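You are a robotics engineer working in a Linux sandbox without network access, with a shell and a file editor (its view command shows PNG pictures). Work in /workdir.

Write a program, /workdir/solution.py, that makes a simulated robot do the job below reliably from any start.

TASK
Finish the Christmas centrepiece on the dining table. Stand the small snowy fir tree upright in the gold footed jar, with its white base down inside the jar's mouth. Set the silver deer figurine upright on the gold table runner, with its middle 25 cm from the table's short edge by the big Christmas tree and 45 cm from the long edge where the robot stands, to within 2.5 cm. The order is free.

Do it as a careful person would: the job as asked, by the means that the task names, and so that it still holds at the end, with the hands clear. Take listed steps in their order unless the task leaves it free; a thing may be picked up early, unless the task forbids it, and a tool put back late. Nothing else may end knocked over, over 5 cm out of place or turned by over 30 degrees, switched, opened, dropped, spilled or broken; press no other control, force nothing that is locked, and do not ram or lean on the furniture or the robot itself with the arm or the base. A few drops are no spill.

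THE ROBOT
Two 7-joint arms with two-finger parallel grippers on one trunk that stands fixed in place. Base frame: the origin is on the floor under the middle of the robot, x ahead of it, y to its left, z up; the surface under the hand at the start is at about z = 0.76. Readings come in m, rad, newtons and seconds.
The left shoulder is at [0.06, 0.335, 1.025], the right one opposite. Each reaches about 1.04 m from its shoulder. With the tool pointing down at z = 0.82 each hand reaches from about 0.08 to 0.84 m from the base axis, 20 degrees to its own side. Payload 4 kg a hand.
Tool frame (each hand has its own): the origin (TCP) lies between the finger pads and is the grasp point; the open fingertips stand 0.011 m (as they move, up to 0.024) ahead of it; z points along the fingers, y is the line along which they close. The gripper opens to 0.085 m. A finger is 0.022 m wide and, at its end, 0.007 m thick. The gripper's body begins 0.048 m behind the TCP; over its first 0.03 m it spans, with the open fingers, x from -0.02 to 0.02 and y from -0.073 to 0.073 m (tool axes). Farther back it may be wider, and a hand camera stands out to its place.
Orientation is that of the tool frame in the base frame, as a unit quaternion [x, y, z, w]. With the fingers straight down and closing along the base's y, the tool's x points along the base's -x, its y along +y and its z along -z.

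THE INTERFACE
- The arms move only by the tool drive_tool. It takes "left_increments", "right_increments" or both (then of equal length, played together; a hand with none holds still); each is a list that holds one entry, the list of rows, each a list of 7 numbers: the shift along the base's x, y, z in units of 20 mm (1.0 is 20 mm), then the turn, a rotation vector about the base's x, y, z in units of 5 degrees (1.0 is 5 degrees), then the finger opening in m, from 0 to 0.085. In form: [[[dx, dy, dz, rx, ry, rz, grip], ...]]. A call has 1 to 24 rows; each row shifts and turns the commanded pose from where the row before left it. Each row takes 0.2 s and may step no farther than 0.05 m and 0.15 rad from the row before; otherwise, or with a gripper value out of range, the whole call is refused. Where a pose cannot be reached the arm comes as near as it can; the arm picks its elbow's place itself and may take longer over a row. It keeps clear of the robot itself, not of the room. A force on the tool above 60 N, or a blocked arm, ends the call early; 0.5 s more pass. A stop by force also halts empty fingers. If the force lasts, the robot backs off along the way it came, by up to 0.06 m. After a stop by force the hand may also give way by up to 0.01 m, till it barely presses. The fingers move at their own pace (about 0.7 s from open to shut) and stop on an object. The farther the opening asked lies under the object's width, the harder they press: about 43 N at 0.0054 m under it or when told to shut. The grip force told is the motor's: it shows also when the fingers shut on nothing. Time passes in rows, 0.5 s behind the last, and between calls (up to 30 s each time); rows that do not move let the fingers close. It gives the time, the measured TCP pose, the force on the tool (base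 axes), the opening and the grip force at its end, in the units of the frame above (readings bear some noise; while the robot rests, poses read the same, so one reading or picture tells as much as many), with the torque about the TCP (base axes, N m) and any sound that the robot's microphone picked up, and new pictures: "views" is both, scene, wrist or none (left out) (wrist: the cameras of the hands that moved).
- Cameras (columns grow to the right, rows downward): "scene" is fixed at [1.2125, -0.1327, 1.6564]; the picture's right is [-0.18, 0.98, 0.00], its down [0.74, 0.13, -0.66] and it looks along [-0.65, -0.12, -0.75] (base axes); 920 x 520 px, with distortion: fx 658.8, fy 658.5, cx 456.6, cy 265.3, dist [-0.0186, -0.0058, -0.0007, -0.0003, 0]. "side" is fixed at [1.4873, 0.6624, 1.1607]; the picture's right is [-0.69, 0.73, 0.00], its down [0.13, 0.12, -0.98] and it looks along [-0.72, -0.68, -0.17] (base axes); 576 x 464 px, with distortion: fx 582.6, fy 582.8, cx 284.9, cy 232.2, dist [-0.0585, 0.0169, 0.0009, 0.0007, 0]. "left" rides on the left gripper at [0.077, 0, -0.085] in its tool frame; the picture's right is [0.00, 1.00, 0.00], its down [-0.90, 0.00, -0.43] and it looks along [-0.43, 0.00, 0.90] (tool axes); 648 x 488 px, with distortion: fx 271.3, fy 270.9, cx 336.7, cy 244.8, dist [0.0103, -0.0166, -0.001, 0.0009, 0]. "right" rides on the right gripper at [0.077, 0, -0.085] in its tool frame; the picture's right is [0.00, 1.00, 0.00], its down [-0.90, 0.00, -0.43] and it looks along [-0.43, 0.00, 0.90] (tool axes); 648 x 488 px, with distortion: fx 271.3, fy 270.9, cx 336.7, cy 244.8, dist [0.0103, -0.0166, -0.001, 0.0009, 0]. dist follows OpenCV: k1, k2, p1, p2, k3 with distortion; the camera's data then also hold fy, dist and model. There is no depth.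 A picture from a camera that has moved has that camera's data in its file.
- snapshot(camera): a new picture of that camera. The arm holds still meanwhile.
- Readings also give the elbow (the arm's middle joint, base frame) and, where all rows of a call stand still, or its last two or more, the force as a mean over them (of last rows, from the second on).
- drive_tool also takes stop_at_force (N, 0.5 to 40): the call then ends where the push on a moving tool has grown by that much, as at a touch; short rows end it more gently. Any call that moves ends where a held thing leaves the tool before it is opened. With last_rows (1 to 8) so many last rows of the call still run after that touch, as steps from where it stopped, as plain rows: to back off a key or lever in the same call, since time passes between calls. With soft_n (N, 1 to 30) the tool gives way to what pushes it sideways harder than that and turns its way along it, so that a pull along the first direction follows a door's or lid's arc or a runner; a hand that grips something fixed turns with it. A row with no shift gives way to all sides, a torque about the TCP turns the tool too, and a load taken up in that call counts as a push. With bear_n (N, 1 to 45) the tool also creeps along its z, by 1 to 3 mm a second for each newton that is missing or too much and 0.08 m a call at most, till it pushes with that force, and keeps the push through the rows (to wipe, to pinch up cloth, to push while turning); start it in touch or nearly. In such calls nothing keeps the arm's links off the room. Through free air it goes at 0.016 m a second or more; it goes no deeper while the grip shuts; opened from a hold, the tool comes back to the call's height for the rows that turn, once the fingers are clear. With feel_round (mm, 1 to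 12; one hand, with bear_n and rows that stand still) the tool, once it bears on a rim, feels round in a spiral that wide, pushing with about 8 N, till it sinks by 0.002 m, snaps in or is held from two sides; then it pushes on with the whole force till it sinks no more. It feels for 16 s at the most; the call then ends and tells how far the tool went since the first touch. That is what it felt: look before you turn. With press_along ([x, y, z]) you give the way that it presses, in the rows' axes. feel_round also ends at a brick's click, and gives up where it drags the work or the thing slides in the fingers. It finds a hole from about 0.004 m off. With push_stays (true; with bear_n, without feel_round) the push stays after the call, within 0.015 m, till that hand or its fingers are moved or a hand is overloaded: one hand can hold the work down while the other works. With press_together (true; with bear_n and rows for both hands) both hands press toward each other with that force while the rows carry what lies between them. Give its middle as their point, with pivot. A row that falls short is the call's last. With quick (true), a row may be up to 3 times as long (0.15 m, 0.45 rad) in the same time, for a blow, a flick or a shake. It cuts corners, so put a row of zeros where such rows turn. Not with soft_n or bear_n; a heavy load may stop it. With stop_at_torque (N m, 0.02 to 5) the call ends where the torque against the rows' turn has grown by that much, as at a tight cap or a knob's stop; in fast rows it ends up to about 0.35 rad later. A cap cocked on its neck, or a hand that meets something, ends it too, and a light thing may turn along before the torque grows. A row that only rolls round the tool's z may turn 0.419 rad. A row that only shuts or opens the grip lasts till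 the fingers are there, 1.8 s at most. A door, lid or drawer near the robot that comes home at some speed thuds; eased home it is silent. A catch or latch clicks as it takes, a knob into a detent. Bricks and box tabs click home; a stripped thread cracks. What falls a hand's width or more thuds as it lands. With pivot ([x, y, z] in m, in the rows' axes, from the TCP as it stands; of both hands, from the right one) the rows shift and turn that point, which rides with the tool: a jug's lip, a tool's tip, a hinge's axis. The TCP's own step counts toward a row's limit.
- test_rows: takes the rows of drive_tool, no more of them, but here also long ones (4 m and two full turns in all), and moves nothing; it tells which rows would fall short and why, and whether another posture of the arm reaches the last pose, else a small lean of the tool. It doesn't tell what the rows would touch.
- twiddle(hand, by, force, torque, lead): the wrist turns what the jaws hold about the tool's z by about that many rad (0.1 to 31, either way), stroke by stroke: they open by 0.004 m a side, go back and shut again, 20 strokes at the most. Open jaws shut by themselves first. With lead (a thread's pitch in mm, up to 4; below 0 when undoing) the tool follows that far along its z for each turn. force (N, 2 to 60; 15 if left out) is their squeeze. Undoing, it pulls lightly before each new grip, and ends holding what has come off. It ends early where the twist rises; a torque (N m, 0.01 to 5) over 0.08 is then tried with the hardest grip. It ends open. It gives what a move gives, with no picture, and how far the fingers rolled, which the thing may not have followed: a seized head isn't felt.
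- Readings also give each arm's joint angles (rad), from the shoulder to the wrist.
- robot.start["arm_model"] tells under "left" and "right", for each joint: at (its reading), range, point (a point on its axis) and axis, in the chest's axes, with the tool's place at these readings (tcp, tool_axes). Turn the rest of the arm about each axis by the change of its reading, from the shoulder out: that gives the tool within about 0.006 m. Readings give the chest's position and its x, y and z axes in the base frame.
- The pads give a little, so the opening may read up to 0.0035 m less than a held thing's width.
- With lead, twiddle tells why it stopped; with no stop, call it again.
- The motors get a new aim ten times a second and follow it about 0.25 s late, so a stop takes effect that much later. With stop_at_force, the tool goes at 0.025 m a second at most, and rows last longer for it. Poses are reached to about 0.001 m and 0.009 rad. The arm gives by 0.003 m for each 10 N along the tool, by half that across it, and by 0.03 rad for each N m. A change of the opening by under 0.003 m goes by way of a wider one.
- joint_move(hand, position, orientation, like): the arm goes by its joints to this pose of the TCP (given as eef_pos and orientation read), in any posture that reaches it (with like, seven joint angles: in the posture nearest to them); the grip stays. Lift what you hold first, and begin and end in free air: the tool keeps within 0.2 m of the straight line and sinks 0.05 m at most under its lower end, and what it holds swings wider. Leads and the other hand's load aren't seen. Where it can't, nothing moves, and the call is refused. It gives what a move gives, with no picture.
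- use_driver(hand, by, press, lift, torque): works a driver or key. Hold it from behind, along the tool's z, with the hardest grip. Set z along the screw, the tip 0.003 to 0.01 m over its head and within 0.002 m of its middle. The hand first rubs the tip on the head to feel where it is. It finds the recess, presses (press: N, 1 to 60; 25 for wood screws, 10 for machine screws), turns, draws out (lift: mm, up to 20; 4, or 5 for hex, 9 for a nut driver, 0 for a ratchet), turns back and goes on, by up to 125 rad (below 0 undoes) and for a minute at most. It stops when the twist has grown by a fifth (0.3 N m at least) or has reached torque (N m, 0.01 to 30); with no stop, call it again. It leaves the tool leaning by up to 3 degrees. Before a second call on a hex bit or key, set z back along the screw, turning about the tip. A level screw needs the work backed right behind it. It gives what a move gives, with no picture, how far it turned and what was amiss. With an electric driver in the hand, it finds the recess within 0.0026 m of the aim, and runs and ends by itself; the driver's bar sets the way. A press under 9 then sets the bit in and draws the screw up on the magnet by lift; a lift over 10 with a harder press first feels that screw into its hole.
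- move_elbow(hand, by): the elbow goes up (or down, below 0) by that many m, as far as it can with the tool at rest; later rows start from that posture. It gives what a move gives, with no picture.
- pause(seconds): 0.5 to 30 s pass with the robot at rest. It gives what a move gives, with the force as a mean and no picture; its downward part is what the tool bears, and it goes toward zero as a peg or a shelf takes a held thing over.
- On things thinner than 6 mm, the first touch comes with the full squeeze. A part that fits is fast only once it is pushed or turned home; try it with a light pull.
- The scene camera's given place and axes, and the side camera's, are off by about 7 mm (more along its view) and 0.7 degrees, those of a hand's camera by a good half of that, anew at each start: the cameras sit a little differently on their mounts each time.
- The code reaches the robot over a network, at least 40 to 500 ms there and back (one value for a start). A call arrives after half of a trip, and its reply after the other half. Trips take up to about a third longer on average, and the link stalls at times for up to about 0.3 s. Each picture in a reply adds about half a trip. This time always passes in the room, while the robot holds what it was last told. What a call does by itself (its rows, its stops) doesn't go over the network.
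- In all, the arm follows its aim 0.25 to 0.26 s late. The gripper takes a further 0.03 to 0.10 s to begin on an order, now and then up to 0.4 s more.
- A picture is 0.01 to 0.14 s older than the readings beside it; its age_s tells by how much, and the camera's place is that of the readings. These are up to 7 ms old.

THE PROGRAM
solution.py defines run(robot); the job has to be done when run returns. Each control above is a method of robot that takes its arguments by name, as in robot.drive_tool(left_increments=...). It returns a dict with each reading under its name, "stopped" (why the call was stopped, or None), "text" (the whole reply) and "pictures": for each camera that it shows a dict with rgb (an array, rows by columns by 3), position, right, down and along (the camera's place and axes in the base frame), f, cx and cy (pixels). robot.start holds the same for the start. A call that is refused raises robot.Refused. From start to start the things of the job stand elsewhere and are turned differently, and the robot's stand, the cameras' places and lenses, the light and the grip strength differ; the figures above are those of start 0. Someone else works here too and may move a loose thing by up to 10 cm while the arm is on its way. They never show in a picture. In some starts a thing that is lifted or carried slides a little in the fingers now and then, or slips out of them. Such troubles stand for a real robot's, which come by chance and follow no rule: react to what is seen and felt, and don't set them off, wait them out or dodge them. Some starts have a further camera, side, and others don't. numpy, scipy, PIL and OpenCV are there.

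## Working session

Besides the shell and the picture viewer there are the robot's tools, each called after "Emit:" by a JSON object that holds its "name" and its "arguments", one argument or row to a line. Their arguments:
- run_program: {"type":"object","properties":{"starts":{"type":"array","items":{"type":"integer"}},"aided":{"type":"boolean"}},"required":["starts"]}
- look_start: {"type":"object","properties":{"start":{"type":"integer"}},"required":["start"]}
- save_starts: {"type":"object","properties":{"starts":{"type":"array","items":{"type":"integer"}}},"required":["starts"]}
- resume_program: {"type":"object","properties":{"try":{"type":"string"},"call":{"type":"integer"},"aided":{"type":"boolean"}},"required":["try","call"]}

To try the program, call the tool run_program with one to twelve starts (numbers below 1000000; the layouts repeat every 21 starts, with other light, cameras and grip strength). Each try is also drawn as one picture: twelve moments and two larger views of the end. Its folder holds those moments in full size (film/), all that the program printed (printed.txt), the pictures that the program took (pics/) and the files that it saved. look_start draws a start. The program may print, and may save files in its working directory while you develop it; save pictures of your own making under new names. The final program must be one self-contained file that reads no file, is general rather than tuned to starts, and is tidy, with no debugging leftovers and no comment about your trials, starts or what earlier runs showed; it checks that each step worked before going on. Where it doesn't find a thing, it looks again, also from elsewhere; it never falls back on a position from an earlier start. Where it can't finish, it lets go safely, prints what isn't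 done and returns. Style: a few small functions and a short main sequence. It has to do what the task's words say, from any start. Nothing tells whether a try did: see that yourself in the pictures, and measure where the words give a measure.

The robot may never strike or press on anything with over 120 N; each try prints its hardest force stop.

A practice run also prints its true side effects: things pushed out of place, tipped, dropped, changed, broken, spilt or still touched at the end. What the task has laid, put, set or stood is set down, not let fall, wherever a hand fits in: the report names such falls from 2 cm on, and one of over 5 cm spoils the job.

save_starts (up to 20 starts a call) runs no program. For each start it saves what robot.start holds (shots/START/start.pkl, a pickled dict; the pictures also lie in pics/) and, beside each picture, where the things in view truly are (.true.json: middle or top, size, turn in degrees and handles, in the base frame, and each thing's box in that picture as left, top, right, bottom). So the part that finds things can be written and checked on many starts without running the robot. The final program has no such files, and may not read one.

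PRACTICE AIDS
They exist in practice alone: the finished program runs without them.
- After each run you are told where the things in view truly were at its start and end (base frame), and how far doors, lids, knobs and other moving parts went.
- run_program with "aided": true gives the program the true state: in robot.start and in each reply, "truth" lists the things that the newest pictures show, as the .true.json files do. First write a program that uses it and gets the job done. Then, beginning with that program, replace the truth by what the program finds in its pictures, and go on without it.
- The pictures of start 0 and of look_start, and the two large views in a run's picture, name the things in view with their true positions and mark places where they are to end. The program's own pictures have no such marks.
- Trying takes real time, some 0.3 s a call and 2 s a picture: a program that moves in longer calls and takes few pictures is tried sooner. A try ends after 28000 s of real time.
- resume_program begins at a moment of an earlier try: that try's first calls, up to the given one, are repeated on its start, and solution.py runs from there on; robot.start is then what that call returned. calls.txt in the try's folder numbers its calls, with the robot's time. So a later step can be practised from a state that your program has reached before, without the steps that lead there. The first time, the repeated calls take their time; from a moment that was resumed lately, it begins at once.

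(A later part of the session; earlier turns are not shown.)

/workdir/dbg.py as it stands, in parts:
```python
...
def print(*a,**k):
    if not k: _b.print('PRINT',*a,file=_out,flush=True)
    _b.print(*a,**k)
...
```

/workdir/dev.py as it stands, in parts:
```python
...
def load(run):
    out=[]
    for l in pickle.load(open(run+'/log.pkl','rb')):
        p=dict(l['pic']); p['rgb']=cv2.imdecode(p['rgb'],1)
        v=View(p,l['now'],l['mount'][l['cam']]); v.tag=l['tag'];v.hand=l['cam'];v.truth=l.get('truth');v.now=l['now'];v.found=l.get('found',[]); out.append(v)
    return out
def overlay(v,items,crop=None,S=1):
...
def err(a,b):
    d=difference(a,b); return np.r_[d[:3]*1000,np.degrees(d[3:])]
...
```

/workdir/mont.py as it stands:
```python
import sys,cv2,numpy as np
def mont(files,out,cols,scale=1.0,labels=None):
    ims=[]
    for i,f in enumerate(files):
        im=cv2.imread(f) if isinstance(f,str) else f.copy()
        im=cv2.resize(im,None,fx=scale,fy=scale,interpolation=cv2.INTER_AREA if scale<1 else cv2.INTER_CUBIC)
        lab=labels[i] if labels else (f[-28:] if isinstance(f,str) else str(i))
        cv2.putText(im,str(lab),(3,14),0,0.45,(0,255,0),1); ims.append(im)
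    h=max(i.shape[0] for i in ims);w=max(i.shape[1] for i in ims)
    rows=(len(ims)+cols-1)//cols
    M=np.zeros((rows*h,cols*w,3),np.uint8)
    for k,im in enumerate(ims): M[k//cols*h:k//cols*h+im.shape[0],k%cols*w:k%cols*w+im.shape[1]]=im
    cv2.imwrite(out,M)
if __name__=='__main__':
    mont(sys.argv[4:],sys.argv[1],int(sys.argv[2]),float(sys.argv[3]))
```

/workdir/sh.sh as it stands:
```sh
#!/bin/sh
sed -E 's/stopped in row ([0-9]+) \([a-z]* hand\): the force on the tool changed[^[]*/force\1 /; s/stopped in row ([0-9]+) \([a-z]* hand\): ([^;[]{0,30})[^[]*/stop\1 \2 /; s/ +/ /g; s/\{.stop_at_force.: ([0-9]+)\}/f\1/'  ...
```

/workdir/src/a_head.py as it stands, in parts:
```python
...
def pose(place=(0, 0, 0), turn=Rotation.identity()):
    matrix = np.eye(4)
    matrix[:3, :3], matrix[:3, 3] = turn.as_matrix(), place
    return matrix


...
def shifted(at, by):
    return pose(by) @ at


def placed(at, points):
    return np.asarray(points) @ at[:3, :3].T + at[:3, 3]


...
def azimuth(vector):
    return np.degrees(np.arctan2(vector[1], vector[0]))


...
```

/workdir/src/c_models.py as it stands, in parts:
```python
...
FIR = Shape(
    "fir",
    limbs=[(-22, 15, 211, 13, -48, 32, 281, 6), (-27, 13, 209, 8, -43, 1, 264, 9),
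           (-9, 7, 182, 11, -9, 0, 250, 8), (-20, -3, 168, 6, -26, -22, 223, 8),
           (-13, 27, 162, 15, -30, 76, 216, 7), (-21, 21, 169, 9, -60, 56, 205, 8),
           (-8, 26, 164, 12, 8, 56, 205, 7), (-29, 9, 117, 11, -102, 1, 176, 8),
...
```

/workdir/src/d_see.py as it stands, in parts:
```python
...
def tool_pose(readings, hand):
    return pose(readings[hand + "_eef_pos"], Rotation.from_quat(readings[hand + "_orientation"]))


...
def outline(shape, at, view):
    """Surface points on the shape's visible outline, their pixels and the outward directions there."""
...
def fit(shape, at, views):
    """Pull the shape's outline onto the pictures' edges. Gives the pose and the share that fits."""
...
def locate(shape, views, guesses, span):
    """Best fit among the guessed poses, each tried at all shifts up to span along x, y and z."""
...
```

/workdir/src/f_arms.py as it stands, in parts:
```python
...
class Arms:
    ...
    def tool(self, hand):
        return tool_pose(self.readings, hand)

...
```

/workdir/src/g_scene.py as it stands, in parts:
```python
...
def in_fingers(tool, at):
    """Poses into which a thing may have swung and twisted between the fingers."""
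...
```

```bash
cd /workdir; sed -n '/TOPPLE/,$p' runs/018_start9/out.txt | grep -E "PLAN|PRINT|HELD" | head -11 | ./sh.sh 125; cat > t1.py <<'E'
from dev import *
np.set_printoptions(precision=3)
V=load('runs/018_start9'); n=0
for i,v in enumerate(V):
    if v.found and v.found[0][1] in(2,3) and v.found[0][2][1]<.8 and n<7:
        n+=1; k=v.found[0][1]; at=v.found[0][2][0]; tool=tool_pose(v.now,v.hand)
        G=[g for tw in (0,120,-120) for g in in_fingers(tool,pose(tool[:3,3],Rotation.from_rotvec(at[:3,2]*tw,degrees=True))@shifted(at,-tool[:3,3]))]
        a,q=locate(FIR,V[i-k+1:i+1],[at]+G,[.017]*3); g=inv(a)@tool
        print(v.now['t'],k,'%.2f -> %.2f'%(v.found[0][2][1],q),err(at,a).round(0),g[:3,3],round(azimuth(g[:,2])),[(t['centre'],t['yaw']) for t in V[i-1].truth if 'fir' in t['name']],placed(a,[-.027,.004,.145]))
E
python t1.py
```

```text
PLAN fir right grasp [-0.034 0.014 0.257] hd 5 p 15 end [ 0.51 -0.402 0.76 ] yaw 30 tilt 0.0
HELD 237 fir [ 0.403 -0.291 0.825] yaw 178 tilt 88.1 | grasp [-0.043 0.012 0.255] hd 0 p 22 0.0436 22.9 -0.12 q 0.81
PLAN fir right grasp [-0.044 0.012 0.255] hd 0 p 22 end [ 0.51 -0.402 0.76 ] yaw 30 tilt 0.0
HELD 248 fir [ 0.401 -0.3 0.821] yaw -139 tilt 79.0 | grasp [-0.035 0.013 0.255] hd -0 p 31 0.0436 23.2 -1.04 q 0.84
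HELD 256 fir [ 0.401 -0.301 0.844] yaw -139 tilt 78.5 | grasp [-0.036 0.013 0.255] hd -0 p 31 0.0436 23.3 -0.93 q 0.81
HELD 273 fir [ 0.432 -0.328 0.832] yaw -52 tilt 66.7 | grasp [-0.036 0.013 0.255] hd -1 p 32 0.0436 22.9 -1.09 q 0.77
HELD 326 fir [ 0.469 -0.375 0.832] yaw -1 tilt 40.8 | grasp [-0.016 0.011 0.235] hd -26 p 38 0.0436 22.5 -0.81 q 0.68
PRINT Trying again: the fir is not where it was expected
PLAN fir right grasp [-0.034 0.014 0.257] hd 5 p 15 end [ 0.51 -0.402 0.76 ] yaw 30 tilt 0.0
HELD 548 fir [ 0.486 -0.296 0.812] yaw -170 tilt 82.5 | grasp [-0.034 0.014 0.255] hd 1 p 26 0.0427 25.7 -0.14 q 0.73
PLAN fir right grasp [-0.035 0.015 0.256] hd 1 p 26 end [ 0.51 -0.402 0.76 ] yaw 30 tilt 0.0
273.0 2 0.77 -> 0.78 [ 0.  0.  0.  0. -0. -0.] [-0.036  0.014  0.255] -1 [([0.417, -0.451, 0.913], -52.0)] [ 0.418 -0.45   0.914]
300.5 2 0.57 -> 0.49 [ 2.  2. -1.  1. -1.  0.] [-0.026  0.015  0.246] -2 [([0.473, -0.446, 0.937], -24.0)] [ 0.475 -0.467  0.933]
326.3 3 0.68 -> 0.71 [ 0. 14. 13.  6. -1.  2.] [-0.019  0.013  0.234] -32 [([0.474, -0.446, 0.937], -24.0)] [ 0.469 -0.459  0.954]
356.6 2 0.56 -> 0.56 [  5. -59. -50. -24.  16. -42.] [-0.043 -0.014  0.264] 34 [([0.489, -0.424, 0.937], -13.0)] [ 0.503 -0.427  0.923]
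379.2 3 0.49 -> 0.50 [-0. -2. -2. -0. -0.  1.] [-0.029  0.017  0.249] -25 [([0.489, -0.423, 0.937], -13.0)] [ 0.489 -0.431  0.94 ]
526.7 2 0.79 -> 0.79 [-0. -0. -0. -0. -0.  0.] [-0.091  0.008  0.272] 5 [([0.385, -0.392, 0.838], 112.0)] [ 0.386 -0.393  0.84 ]
536.9 2 0.77 -> 0.77 [-0.  0.  0. -0. -0.  0.] [-0.032  0.013  0.257] 5 [([0.385, -0.392, 0.838], 112.0)] [ 0.385 -0.393  0.84 ]
```

```bash
cd /workdir; cat > t1.py <<'E'
from dev import *
np.set_printoptions(precision=3)
V=load('runs/018_start9'); ims=[]
i0=[i for i,v in enumerate(V) if abs(v.now['t']-273)<.1][0]; g=inv(V[i0].found[0][2][0])@tool_pose(V[i0].now,'right')
for t in (326.3,379.2):
    i=[i for i,v in enumerate(V) if abs(v.now['t']-t)<.1][0]; at=tool_pose(V[i].now,'right')@inv(g); W=V[i-2:i+1]
    print(placed(at,[-.027,.004,.145]),azimuth(at[:,0]))
    for ws in (W,W[:2],W[1:]): a,q=fit(FIR,at,ws); print(err(at,a).round(0),q)
    for w in W: ims.append(overlay(w,[(FIR,at)],330)); print(len(outline(FIR,at,w)[0]),end=' ')
cv2.imwrite('v/a.png',np.vstack([np.hstack(ims[:3]),np.hstack(ims[3:6])]))
E
python t1.py
```

```text
[ 0.473 -0.444  0.937] -23.1595456837285
[  6. -44. -12. -14.  -3.   1.] 0.5303058
[  4. -63. -26. -12.  -6.   5.] 0.56060237
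[  9. -44. -14. -16.  -2.  -2.] 0.55216557
750 719 73 [ 0.487 -0.422  0.937] -12.521417918983271
[ 6. -4. -1. -1. -2.  1.] 0.7416698
[ 7. -8. -3. -1. -2.  0.] 0.7442385
[ 6. -4. -1. -1. -2.  1.] 0.7992187
378 384 77 
```

View /workdir/v/a.png

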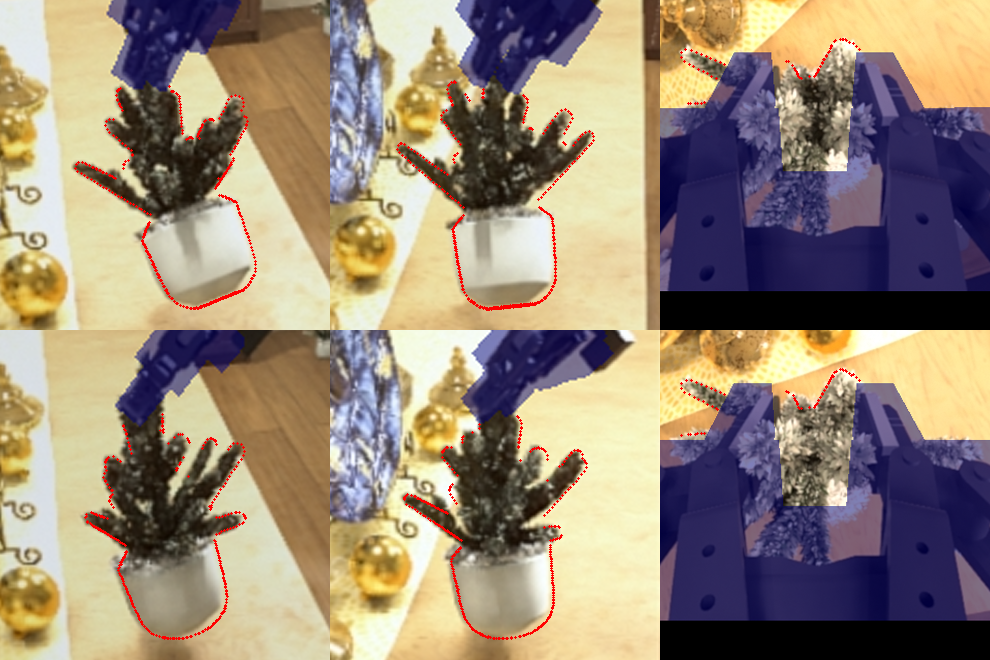

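```bash
cd /workdir && ls && wc -l src/* && cat src/a_head.py src/b_shape.py src/c_models.py
```

```text
D.pkl
cams4.pkl
cands.pkl
dbg.py
deerV.pkl
dev.py
ed.py
ex.py
kin.py
lib0.py
mk.sh
mont.py
o1.txt
o2.txt
p1.py
p2.py
p3.py
p4.py
pics
runs
sh.sh
shots
solution.py
src
start0
t1.py
t10.py
t11.py
t12.py
t13.py
t2.py
t3.py
t4.py
t5.py
t6.py
t7.py
t8.py
t9.py
topple.py
treeV.pkl
treecams.pkl
v
vis.py
   84 src/a_head.py
   71 src/b_shape.py
   43 src/c_models.py
  166 src/d_see.py
   47 src/e_table.py
  103 src/f_arms.py
  100 src/g_scene.py
  201 src/h_work.py
  815 total
"""Stand the small fir in the footed jar, then set the deer on the table runner."""
from itertools import chain, combinations, cycle, product

import cv2
import numpy as np
from numpy.linalg import inv, norm
from scipy.ndimage import map_coordinates
from scipy.optimize import least_squares
from scipy.signal import fftconvolve
from scipy.spatial import ConvexHull, KDTree
from scipy.spatial.transform import Rotation

TABLE_Z = 0.76
OPEN = 0.085
HANDS = ("left", "right")
OTHER = {"left": "right", "right": "left"}
SIDE = {"left": 1, "right": -1}
UP = np.array([0.0, 0.0, 1.0])


class Trouble(Exception):
    """A step did not work out."""


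# ---------------------------------------------------------------- poses (4 x 4 matrices)

def pose(place=(0, 0, 0), turn=Rotation.identity()):
    matrix = np.eye(4)
    matrix[:3, :3], matrix[:3, 3] = turn.as_matrix(), place
    return matrix


def euler(axes, *degrees):
    return Rotation.from_euler(axes, np.squeeze(degrees), degrees=True)


def pointing(place, heading, pitch, roll=0):
    """Tool pose, camera on top, that points along heading and down by pitch (degrees)."""
    return pose(place, euler("ZYZ", heading, 90 + pitch, 180 + roll))


def shifted(at, by):
    return pose(by) @ at


def placed(at, points):
    return np.asarray(points) @ at[:3, :3].T + at[:3, 3]


def nudged(at, change):
    """The pose shifted by change[:3] and turned about its origin by the vector change[3:]."""
    return pose(at[:3, 3] + change[:3], Rotation.from_rotvec(change[3:]) * Rotation.from_matrix(at[:3, :3]))


def difference(start, end):
    """The change that nudges start to end."""
    return np.r_[end[:3, 3] - start[:3, 3], Rotation.from_matrix(end[:3, :3] @ start[:3, :3].T).as_rotvec()]


def near(a, b, distance, degrees):
    change = difference(a, b)
    return norm(change[:3]) < distance and norm(change[3:]) < np.radians(degrees)


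def tilt(at):
    return np.degrees(np.arccos(np.clip(at[2, 2], -1, 1)))


def azimuth(vector):
    return np.degrees(np.arctan2(vector[1], vector[0]))


def backed(tool, by=0.12):
    return tool @ pose(-by * UP)


def raised(at, z):
    return shifted(at, UP * max(z - at[2, 3], 0))


def unit(vectors):
    return vectors / (norm(vectors, axis=-1, keepdims=True) + 1e-12)


# ---------------------------------------------------------------- shapes (given in mm)

def lathe(profile, base=(0, 0, 0), axis=UP):
    """Surface points and normals of a profile of (height, radius) turned about an axis."""
    profile = np.array(profile, float)
    length = np.r_[0, np.cumsum(norm(np.diff(profile, axis=0), axis=1))]
    steps = np.linspace(0, length[-1], int(length[-1] / 4) + 2)
    height, radius = (np.interp(steps, length, column)[:, None, None] for column in profile.T)
    side = unit(np.cross(axis, [0.6, 0.8, 0.1]))
    angles = np.linspace(0, 2 * np.pi, 16 + int(radius.max()) // 2, endpoint=False)[:, None]
    out = np.cos(angles) * side + np.sin(angles) * np.cross(axis, side)
    normals = unit(np.gradient(height, axis=0) * out - np.gradient(radius, axis=0) * axis)
    return (base + height * axis + radius * out).reshape(-1, 3) / 1000, normals.reshape(-1, 3)


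def limb(row):
    """A rod with round ends from (x, y, z, radius) of either end."""
    (a, ra), (b, rb) = (row[:3], row[3]), (row[4:7], row[7])
    arc = np.linspace(0, np.pi / 2, 6)
    profile = np.r_[ra * np.c_[-np.cos(arc), np.sin(arc)],
                    rb * np.c_[np.sin(arc), np.cos(arc)] + [norm(b - a), 0]]
    return lathe(profile, a, unit(b - a))


class Shape:
    """A thing made of convex parts. Its origin lies under its middle as it stands."""

    def __init__(self, name, limbs=(), base=None, hands=(), grasps=()):
        limbs = np.array(limbs, float).reshape(-1, 8)
        parts = [limb(row) for row in limbs] + ([lathe(base)] if base else [])
        self.name, self.hands = name, hands
        self.grasps = [pointing(np.divide(grasp[:3], 1000), *grasp[3:]) @ pose(turn=euler("z", flip))
                       for flip in (0, 180) for grasp in grasps]
        self.points, self.normals = (np.concatenate(column) for column in zip(*parts))
        self.points[:, 2] = np.maximum(self.points[:, 2], 0)
        self.cuts = np.cumsum([len(points) for points, _ in parts])[:-1]
        self.core = np.concatenate([(limbs[:, :3] * (1 - t) + limbs[:, 4:7] * t) / 1000 for t in (0.4, 0.7, 1)])
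        if base:
            self.core = np.r_[self.core, (parts[-1][0] - 0.008 * parts[-1][1])[::89]]
        air = self.points + 0.025 * self.normals
        air = air[(KDTree(self.points).query(air)[0] > 0.02) & (air[:, 2] > 0)]
        self.air = air[np.linspace(0, len(air) - 1, len(self.core)).astype(int)]

    def parts(self, at):
        return np.split(placed(at, self.points), self.cuts)

    def lowest(self, at):
        return self.points[(self.points @ at[2, :3]).argmin()]

    def lifted(self, at, z):
        """The pose moved up or down till the lowest point is at height z."""
        return shifted(at, (z - placed(at, self.lowest(at))[2]) * UP)

    def leaning(self, at, end):
        """The pose, leaning like at, from which the thing rolls about its lowest point onto end."""
        pivot = self.lowest(at)
        return end @ pose(pivot, Rotation.align_vectors(end[2, :3], at[2, :3])[0]) @ pose(-pivot)

    def rests(self, x, y):
        """Poses on the table: upright, and lying on each large face of the hull."""
        hull = ConvexHull(self.points)
        a, b, c = self.points[hull.simplices].transpose(1, 0, 2)
        downs = [-UP]
        for normal in hull.equations[norm(np.cross(b - a, c - a), axis=1) > 0.002, :3]:
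            if max(normal @ down for down in downs) < 0.97:
                downs.append(normal)
        turns = [Rotation.align_vectors(-UP, down)[0] for down in downs]
        return [self.lifted(pose((x, y, 0), euler("z", yaw) * turn), TABLE_Z)
                for turn in turns for yaw in range(0, 360, 12)]


def mirrored(limbs):
    return limbs + [np.multiply(row, [1, -1, 1, 1] * 2) for row in limbs]


FIR = Shape(
    "fir",
    limbs=[(-22, 15, 211, 13, -48, 32, 281, 6), (-27, 13, 209, 8, -43, 1, 264, 9),
           (-9, 7, 182, 11, -9, 0, 250, 8), (-20, -3, 168, 6, -26, -22, 223, 8),
           (-13, 27, 162, 15, -30, 76, 216, 7), (-21, 21, 169, 9, -60, 56, 205, 8),
           (-8, 26, 164, 12, 8, 56, 205, 7), (-29, 9, 117, 11, -102, 1, 176, 8),
           (-27, 7, 131, 11, -79, 29, 162, 7), (-28, 12, 108, 10, -93, 49, 122, 6),
           (-31, 22, 114, 9, -67, 72, 146, 7), (-10, 29, 108, 10, -51, 89, 119, 7),
           (15, 26, 116, 10, 29, 104, 171, 5), (6, -5, 120, 12, 34, -10, 186, 8),
           (-1, -26, 116, 5, -16, -89, 181, 12), (-7, -34, 114, 6, -68, -80, 179, 7),
           (0, -16, 121, 13, -12, -47, 177, 8), (-5, 11, 110, 12, -26, 17, 209, 10),
           (1, -10, 112, 11, 29, -36, 156, 9), (7, 9, 109, 8, 23, 31, 167, 8)],
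    base=[(0, 0), (0, 29), (4, 37), (12, 46), (24, 51.5), (45, 53.7), (92, 55.7), (106, 42), (116, 0)],
    hands=("right", "left"),
    grasps=[  # (x, y, z, heading, pitch, roll), the firmest first: the crown, its tip, then side branches
        (-27, 10, 232, 70, 45), (-27, 10, 232, 55, 45), (-27, 10, 232, 85, 45), (-27, 10, 232, 40, 45),
        (-27, 10, 231, 75, 72), (-27, 10, 218, 170, 60), (-26, 9, 240, 75, 25), (-26, 10, 230, 105, 30),
        (-27, 10, 228, 215, 45), (-27, 10, 228, 175, 45), (-25, 2, 230, 195, 30), (-22, 9, 225, 255, 30),
        (-25, 8, 235, 55, 15), (-27, 10, 245, 105, 15), (-25, 2, 230, 195, 15), (-27, 10, 245, 255, 15),
        (-32, 10, 250, 225, 15), (-34, 10, 257, 150, 15), (-29, 11, 255, 285, 15), (-27, 10, 240, 85, 90),
        (-27, 10, 229, 170, 75), (-27, 10, 205, 278, 45), (-34, 14, 257, 5, 15), (-35, 8, 257, 320, 15),
        (-63, -76, 174, 90, 45, -75), (-63, -76, 174, 15, 15, 45), (-63, -76, 174, 30, 15, 30),
        (28, 98, 166, 240, 60, -30), (28, 98, 166, 270, 15, -15), (28, 98, 166, 270, 45, 45),
        (26, 89, 161, 240, 15, 30), (28, 98, 166, 225, -15, 30), (-15, -84, 175, 180, 15, -45),
        (-34, 14, 258, 0, -15), (-96, 2, 171, 330, -30, 30)])
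DEER = Shape(
    "deer",
    limbs=[(33, 0, 28, 35, -62, 0, 30, 33), (43, 0, 43, 24, 44, 0, 115, 14),
           (44, 0, 133, 19, 79, 0, 163, 7), (-86, 0, 48, 10, -94, 0, 58, 5)]
    + mirrored([(-30, 24, 21, 25, -53, 11, 24, 38), (30, 16, 43, 22, 40, 14, 24, 26),
                (44, 30, 10, 14, 94, 29, 12, 7), (-68, 38, 9, 11, 6, 50, 8, 6),
                (32, 11, 147, 4, -19, 35, 132, 4), (-19, 35, 132, 4, -61, 36, 147, 3)]),
    hands=("left", "right"),
    grasps=[(47, 0, 118, 180, pitch) for pitch in (80, 76, 84, 90)] + [(44, 0, 85, side, 30) for side in (90, -90)])
JAR = Shape("jar", base=[(0, 37), (35, 50), (70, 82), (100, 78), (136, 61)])
RIM_Z, RIM_RADIUS = TABLE_Z + 0.136, 0.0585
SEAT_Z = RIM_Z - 0.074  # the fir's tapered base fills the jar's mouth at this depth
```

```bash
cd /workdir && cat src/d_see.py src/e_table.py src/f_arms.py
```

```text
# ---------------------------------------------------------------- pictures

def tool_pose(readings, hand):
    return pose(readings[hand + "_eef_pos"], Rotation.from_quat(readings[hand + "_orientation"]))


def gripper_parts(readings, hand):
    """Corners of boxes that cover a gripper."""
    half = readings[hand + "_finger_gap"] / 2
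    boxes = [((-0.04, 0.04), (-0.045, 0.045), (-0.09, -0.062))]
    for side in (-1, 1):
        boxes.append(((-0.014, 0.014), (side * (half - 0.003), side * (half + 0.013)), (-0.04, 0.027 - 0.25 * half)))
        boxes.append(((-0.023, 0.023), (side * (half - 0.012), side * (half + 0.043)), (-0.09, -0.022 - 0.25 * half)))
    return [placed(tool_pose(readings, hand), list(product(*box))) for box in boxes]


def sample(image, pixels):
    return map_coordinates(image, [pixels[..., 1], pixels[..., 0]], order=1, output=np.float32)


class View:
    """A hand camera's picture. Wood, runner and gold are warm in it; fir and deer are not."""

    def __init__(self, picture, readings, mount):
        self.rgb, self.dist = picture["rgb"], np.array(picture.get("dist", np.zeros(5)), float)
        self.lens = np.array([[picture["f"], 0, picture["cx"]],
                              [0, picture.get("fy", picture["f"]), picture["cy"]], [0, 0, 1]])
        axes = np.column_stack([picture["right"], picture["down"], picture["along"]])
        self.camera = pose(picture["position"], Rotation.from_matrix(axes)) @ mount
        red, green, blue = cv2.split(np.log(cv2.GaussianBlur(self.rgb.astype(np.float32), (0, 0), 0.8) + 25))
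        self.warmth, self.light = np.minimum(red - blue, 0.6), np.exp(green / 2) / 16
        self.free = np.ones(red.shape, np.uint8)
        self.hide([part for hand in HANDS for part in gripper_parts(readings, hand)])

    def project(self, points):
        local = (points - self.camera[:3, 3]) @ self.camera[:3, :3]
        x, y = (local[..., i] / np.maximum(local[..., 2], 0.002) for i in (0, 1))
        k1, k2, p1, p2, k3 = self.dist
        r = np.minimum(x * x + y * y, 3)
        gain = 1 + r * (k1 + r * (k2 + r * k3)) + np.clip(2 * p1 * y + 2 * p2 * x, -0.1, 0.1)
        return np.stack([x * gain + p2 * r, y * gain + p1 * r], -1) * np.diag(self.lens)[:2] + self.lens[:2, 2]

    def covered(self, parts):
        """Mask of the pixels that these convex parts cover."""
        mask = np.zeros(self.rgb.shape[:2], np.uint8)
        for points in parts:
            if ((points - self.camera[:3, 3]) @ self.camera[:3, 2]).max() > 0:
                cv2.fillConvexPoly(mask, cv2.convexHull(self.project(points).round().astype(np.int32)), 1)
        return mask

    def hide(self, parts):
        self.free *= 1 - self.covered(parts)

    def features(self):
        """Rays (camera axes) and descriptors of the picture's key points."""
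        grey = cv2.cvtColor(self.rgb, cv2.COLOR_RGB2GRAY)
        sift = cv2.SIFT_create(contrastThreshold=0.02, enable_precise_upscale=True)
        keys, descriptors = sift.detectAndCompute(grey, cv2.erode(self.free, np.ones((41, 41))))
        flat = cv2.undistortPoints(np.array([key.pt for key in keys]), self.lens, self.dist)[:, 0]
        return unit(np.c_[flat, np.ones(len(flat))]), descriptors

    def coolness(self):
        """How much less warm each pixel is than its surroundings, from -1 to 1."""
        free = self.free.astype(np.float32)
        around = cv2.GaussianBlur(self.warmth * free, (0, 0), 40) / (cv2.GaussianBlur(free, (0, 0), 40) + 1e-6)
        return np.tanh((around - self.warmth - 0.03) / 0.1) * free


def calibrate(views):
    """The camera's error on its mount: that for which rays to matched key points meet."""
    pairs = []
    for (a, rays_a, marks_a), (b, rays_b, marks_b) in combinations([(v.camera, *v.features()) for v in views], 2):
        matches = [best for best, other in cv2.BFMatcher().knnMatch(marks_a, marks_b, k=2)
                   if best.distance < 0.7 * other.distance]
        pairs.append((a, rays_a[[m.queryIdx for m in matches]], b, rays_b[[m.trainIdx for m in matches]]))

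    def misses(change):
        mount, angles = nudged(pose(), change), []
        for a, rays_a, b, rays_b in pairs:
            a, b = a @ mount, b @ mount
            rays_a, rays_b, line = rays_a @ a[:3, :3].T, rays_b @ b[:3, :3].T, b[:3, 3] - a[:3, 3]
            plane_a, plane_b = np.cross(line, rays_a), np.cross(line, rays_b)
            angles.append((plane_a * rays_b).sum(1) / np.sqrt((plane_a ** 2 + plane_b ** 2).sum(1)))
        return np.concatenate(angles + [0.1 * change]) * 1000

    change = np.zeros(6)
    for spread in (7, 1.5):
        change = least_squares(misses, change, loss="cauchy", f_scale=spread, x_scale=0.005).x
    if (abs(misses(change)) < 2).sum() < 100 or abs(change).max() > 0.03:
        raise Trouble("a hand camera could not be calibrated")
    return nudged(pose(), change)


# ---------------------------------------------------------------- finding things

def outline(shape, at, view):
    """Surface points on the shape's visible outline, their pixels and the outward directions there."""
    points, normals = placed(at, shape.points), shape.normals @ at[:3, :3].T
    clear = view.free * (1 - view.covered(shape.parts(at)))
    index = np.flatnonzero(abs((unit(points - view.camera[:3, 3]) * normals).sum(1)) < 0.17)
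    pixels = view.project(points[index])
    out = unit(view.project(points[index] + 0.001 * normals[index]) - pixels)
    seen = sample(clear, pixels + 2.5 * out) * sample(clear, pixels + 5 * out) * sample(view.free, pixels - 4 * out) > 0.9
    return index[seen], pixels[seen], out[seen]


def edges(view, pixels, out, reach):
    """Where an edge, best one from cool to warm, crosses each outward line, and how clear it is (0 to 1)."""
    offsets = np.linspace(-reach, reach, 25)
    line = pixels[:, None] + offsets[:, None] * out[:, None]
    warmer, lighter = (sample(image, line + 1.5 * out[:, None]) - sample(image, line - 1.5 * out[:, None])
                       for image in (view.warmth, view.light))
    contrast = np.maximum(warmer, 0) + 0.5 * abs(lighter)
    best = (contrast * np.exp(-(offsets / reach) ** 2)).argmax(1)
    rows = np.arange(len(pixels))
    return line[rows, best], np.minimum(contrast[rows, best] / 0.15, 1)


def fit(shape, at, views):
    """Pull the shape's outline onto the pictures' edges. Gives the pose and the share that fits."""
    scales = [max(1, 0.3 / norm(placed(at, shape.core).mean(0) - view.camera[:3, 3])) for view in views]
    for reach in (12, 12, 9, 6, 4, 4, 3, 3):
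        slopes, gaps, weights = [], [], []
        for view, scale in zip(views, scales):
            index, pixels, out = outline(shape, at, view)
            found, clearness = edges(view, pixels, out, reach * scale)
            moves = [view.project(placed(nudged(at, step), shape.points[index])) - pixels for step in np.eye(6) * 1e-4]
            slopes.append((np.array(moves) * out).sum(2).T / 1e-4 / scale)
            gaps.append(((found - pixels) * out).sum(1) / scale)
            weights.append(clearness ** 2)
        slopes, gaps, weights = map(np.concatenate, (slopes, gaps, weights))
        change = np.zeros(6)
        for _ in range(4):
            weighted = slopes.T * weights / (1 + ((gaps - slopes @ change) * 3 / reach) ** 2)
            change = np.linalg.solve(weighted @ slopes + np.diag([1e5] * 3 + [1e3] * 3), weighted @ gaps)
        at = nudged(at, change)
    return at, (weights * (abs(gaps) < 1.6)).sum() / max(len(gaps), 300)


def locate(shape, views, guesses, span):
    """Best fit among the guessed poses, each tried at all shifts up to span along x, y and z."""
    cell, span = 0.008, np.array(span)
    cores = np.array([placed(guess, np.r_[shape.core, shape.air]) for guess in guesses])
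    low, high = cores.min((0, 1)) - span - cell, cores.max((0, 1)) + span + 2 * cell
    grid = np.stack(np.meshgrid(*map(np.arange, low, high, [cell] * 3), indexing="ij"), -1)
    cool, seen = sum(np.array([sample(image, pixels) for image in (view.coolness(), view.free)])
                     for view in views for pixels in [view.project(grid)])
    volume = cool / (seen + 0.5)
    signs = np.repeat(np.float32([1, -0.6]), len(shape.core))
    strides = np.array(volume.strides) // volume.itemsize
    shifts = np.array(list(product(*(range(-int(s / cell), int(s / cell) + 1) for s in span))))
    ranked = []
    for guess, core in zip(guesses, cores):
        scores = signs @ volume.take((((core - low) / cell).round().astype(int) @ strides)[:, None] + shifts @ strides)
        ranked.append((scores.max(), shifted(guess, shifts[scores.argmax()] * cell)))
    tried, best = [], (None, -1)
    for at in guesses[:1] + [at for _, at in sorted(ranked, key=lambda entry: -entry[0])]:
        rivals = [other for other in tried if near(at, other, 0.2, 181)]
        if len(rivals) < 20 and not any(near(at, other, 0.025, 14) for other in rivals):
            tried.append(at)
            best = max(best, fit(shape, at, views), key=lambda result: result[1])
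            if best[1] > 0.8 or len(tried) * len(views) > 200:
                break
    return best


def level_edges(views, low, high, z):
    """A 1 mm grid at height z, and the edges that the views agree on there (as doubled angles)."""
    x, y = np.meshgrid(*map(np.arange, low, high, [0.001] * 2), indexing="ij")
    grid, total, count = np.dstack([x, y, np.full_like(x, z)]), 0, 0
    for view in views:
        pixels = view.project(grid)
        seen = sample(cv2.erode(view.free, np.ones((5, 5)), borderValue=0), pixels) > 0.9
        along_x, along_y = np.gradient(sample(view.light, pixels))
        slope = (along_x + 1j * along_y) * seen
        total, count = total + slope ** 2 / (abs(slope) ** 2 + 0.02 ** 2), count + seen
    return grid, total / (0.75 * count + 0.25 * len(views))


def rim_scores(views, middle, span):
    """Places around middle, and how well the views show the jar's rim about each."""
    grid, field = level_edges(views, np.subtract(middle, span), np.add(middle, span), RIM_Z)
    spoke = np.add.outer(np.arange(-70, 71), 1j * np.arange(-70, 71))
    ring = np.exp(-((abs(spoke) - 1000 * RIM_RADIUS) / 1.5) ** 2 - 2j * np.angle(spoke))
    return grid.reshape(-1, 3)[:, :2], fftconvolve(field, ring / abs(ring).sum(), "same").real.ravel()


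def find_jar(views, last):
    """The jar's pose; None if its rim is not seen, or not clearly away from its last pose."""
    places, scores = rim_scores(views, (0.75, -0.1), 0.35) if last is None else rim_scores(views, last[:2, 3], 0.2)
    to_beat = 0 if last is None else 1.5 * scores[norm(places - last[:2, 3], axis=1) < 0.006].max()
    if scores.max() < max(0.25, to_beat):
        return None
    return pose([*np.average(places, 0, np.maximum(scores - 0.9 * scores.max(), 0)), TABLE_Z])


def find_corner(views):
    """Pose of the table's near left corner: x along the short edge, -y along the long one."""
    grid, field = level_edges(views, (0.1, -0.6), (1.2, 0.7), TABLE_Z)
    points, field = grid[abs(field) > 0.1], field[abs(field) > 0.1]
    best = (250, None)
    for yaw in np.arange(-15, 15, 0.2):
        x, y, _ = euler("z", -yaw).apply(points).T
        across = (field * np.exp(-2j * np.radians(yaw))).real
        long_edge, xs = np.histogram(x, np.arange(0.0995, 0.52, 0.002), weights=across)
        short_edge, ys = np.histogram(y, np.arange(0.0995, 0.7, 0.002), weights=-across)
        strength = np.sqrt(long_edge.max() * short_edge.max())
        if strength > best[0]:
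            corner = xs[long_edge.argmax()] + 0.001, ys[short_edge.argmax()] + 0.001, TABLE_Z
            best = strength, pose(turn=euler("z", yaw)) @ pose(corner)
    return best[1]


# ---------------------------------------------------------------- moving

HIGH = 1.17
WRIST = 0.31
SHOULDER = {"left": (0.06, 0.335, 1.025), "right": (0.06, -0.335, 1.025)}
POSTURE = [0, 0, -0.3, 1.5, 0.1, 1.3, -0.5]
TOUR = [(0.42, 0.22, 1.2, 0, 70), (0.58, 0.16, HIGH, -5, 45), (0.42, 0.2, HIGH, -45, 55),
        (0.33, 0.22, HIGH, -90, 70), (0.42, 0.2, HIGH, -175, 90)]
WRIST_POSTS = {"left": [(0.35, 0.33, 1.3), (0.62, 0.33, 1.3)], "right": [(0.3, -0.5, 1.35), (0.5, -0.5, 1.35)]}


def tour(hand):
    """Poses from which a hand's camera overlooks the table. The first is its home."""
    return [pointing((x, SIDE[hand] * y, z), SIDE[hand] * heading, pitch) for x, y, z, heading, pitch in TOUR]


class Arms:
    """The robot, with its latest readings and what each hand was last told."""

    def __init__(self, robot):
        self.robot, self.readings = robot, robot.start
        self.aim = {hand: self.tool(hand) for hand in HANDS}
        self.grip = dict.fromkeys(HANDS, OPEN)
        self.mount, self.offsets = {}, cycle([(0, 0, 0), (-0.03, 0.04, 0.06), (0.04, -0.03, 0.1)])

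    def tool(self, hand):
        return tool_pose(self.readings, hand)

    def holds(self, hand):
        return self.grip[hand] == 0 and self.readings[hand + "_finger_gap"] > 0.005

    def rows(self, hand, changes):
        rows = [np.r_[change[:3] / 0.02, np.degrees(change[3:]) / 5, self.grip[hand]].tolist() for change in changes]
        return {hand + "_increments": [rows]}

    def can(self, hand, path):
        reply = self.robot.test_rows(**self.rows(hand, map(difference, [self.aim[hand]] + path, path)))
        return "every row is in reach" in reply["text"]

    def drive(self, hand, target, step=0.04, force=None):
        """Go straight to the target in rows of this length. Tells whether the hand got there."""
        change, stop = difference(self.aim[hand], target), {"stop_at_force": force} if force else {}
        count = int(max(norm(change[:3]), norm(change[3:]) / 3.5) / step) + 1
        for done in range(0, count, 24):
            self.readings = self.robot.drive_tool(**self.rows(hand, [change / count] * min(24, count - done)), **stop)
            if self.readings["stopped"]:
                break
        arrived = not self.readings["stopped"] and near(self.tool(hand), target, 0.008, 3)
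        self.aim[hand] = target if arrived else self.tool(hand)
        return arrived

    def fingers(self, hand, opening):
        self.grip[hand] = opening
        self.drive(hand, self.aim[hand])

    def home(self, hand):
        """Rise, then go home, if possible by the joints, which also unwinds the arm."""
        target = tour(hand)[0]
        self.drive(hand, raised(shifted(self.aim[hand], (target - self.aim[hand])[:3, 3] / 3), target[2, 3]))
        try:
            self.readings = self.robot.joint_move(hand=hand, position=target[:3, 3].tolist(), like=POSTURE,
                                                  orientation=Rotation.from_matrix(target[:3, :3]).as_quat().tolist())
            self.aim[hand] = self.tool(hand)
        except self.robot.Refused:
            self.drive(hand, target)

    def park(self):
        for hand in HANDS:
            self.home(hand)

    def shoot(self, hand):
        self.readings = self.robot.pause(seconds=0.5)
        return self.robot.snapshot(camera=hand)["pictures"][hand], self.readings

    def look(self, hand):
        return View(*self.shoot(hand), self.mount[hand])

    def watch(self, hand, at, post):
        """Look at a thing from the side, with the wrist at one of its posts."""
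        spot = at[:3, 3] + 0.2 * UP
        line = spot - WRIST_POSTS[hand][post]
        tool = pointing(spot, azimuth(line), np.degrees(np.arcsin(-unit(line)[2])))
        self.drive(hand, backed(tool, max(norm(line) - WRIST, 0.25)))
        return self.look(hand)

    def survey(self):
        """Look over the table with both hands, each time from other places. This calibrates their cameras."""
        views, offset = [], next(self.offsets)
        for hand in HANDS:
            self.drive(hand, raised(self.aim[hand], HIGH))
        self.park()
        for hand in HANDS:
            shots = []
            for stop in tour(hand):
                self.drive(hand, shifted(stop, offset))
                shots.append(self.shoot(hand))
            self.home(hand)
            if hand not in self.mount:
                self.mount[hand] = calibrate([View(*shot, pose()) for shot in shots])
            views += [View(*shot, self.mount[hand]) for shot in shots]
        return views
```

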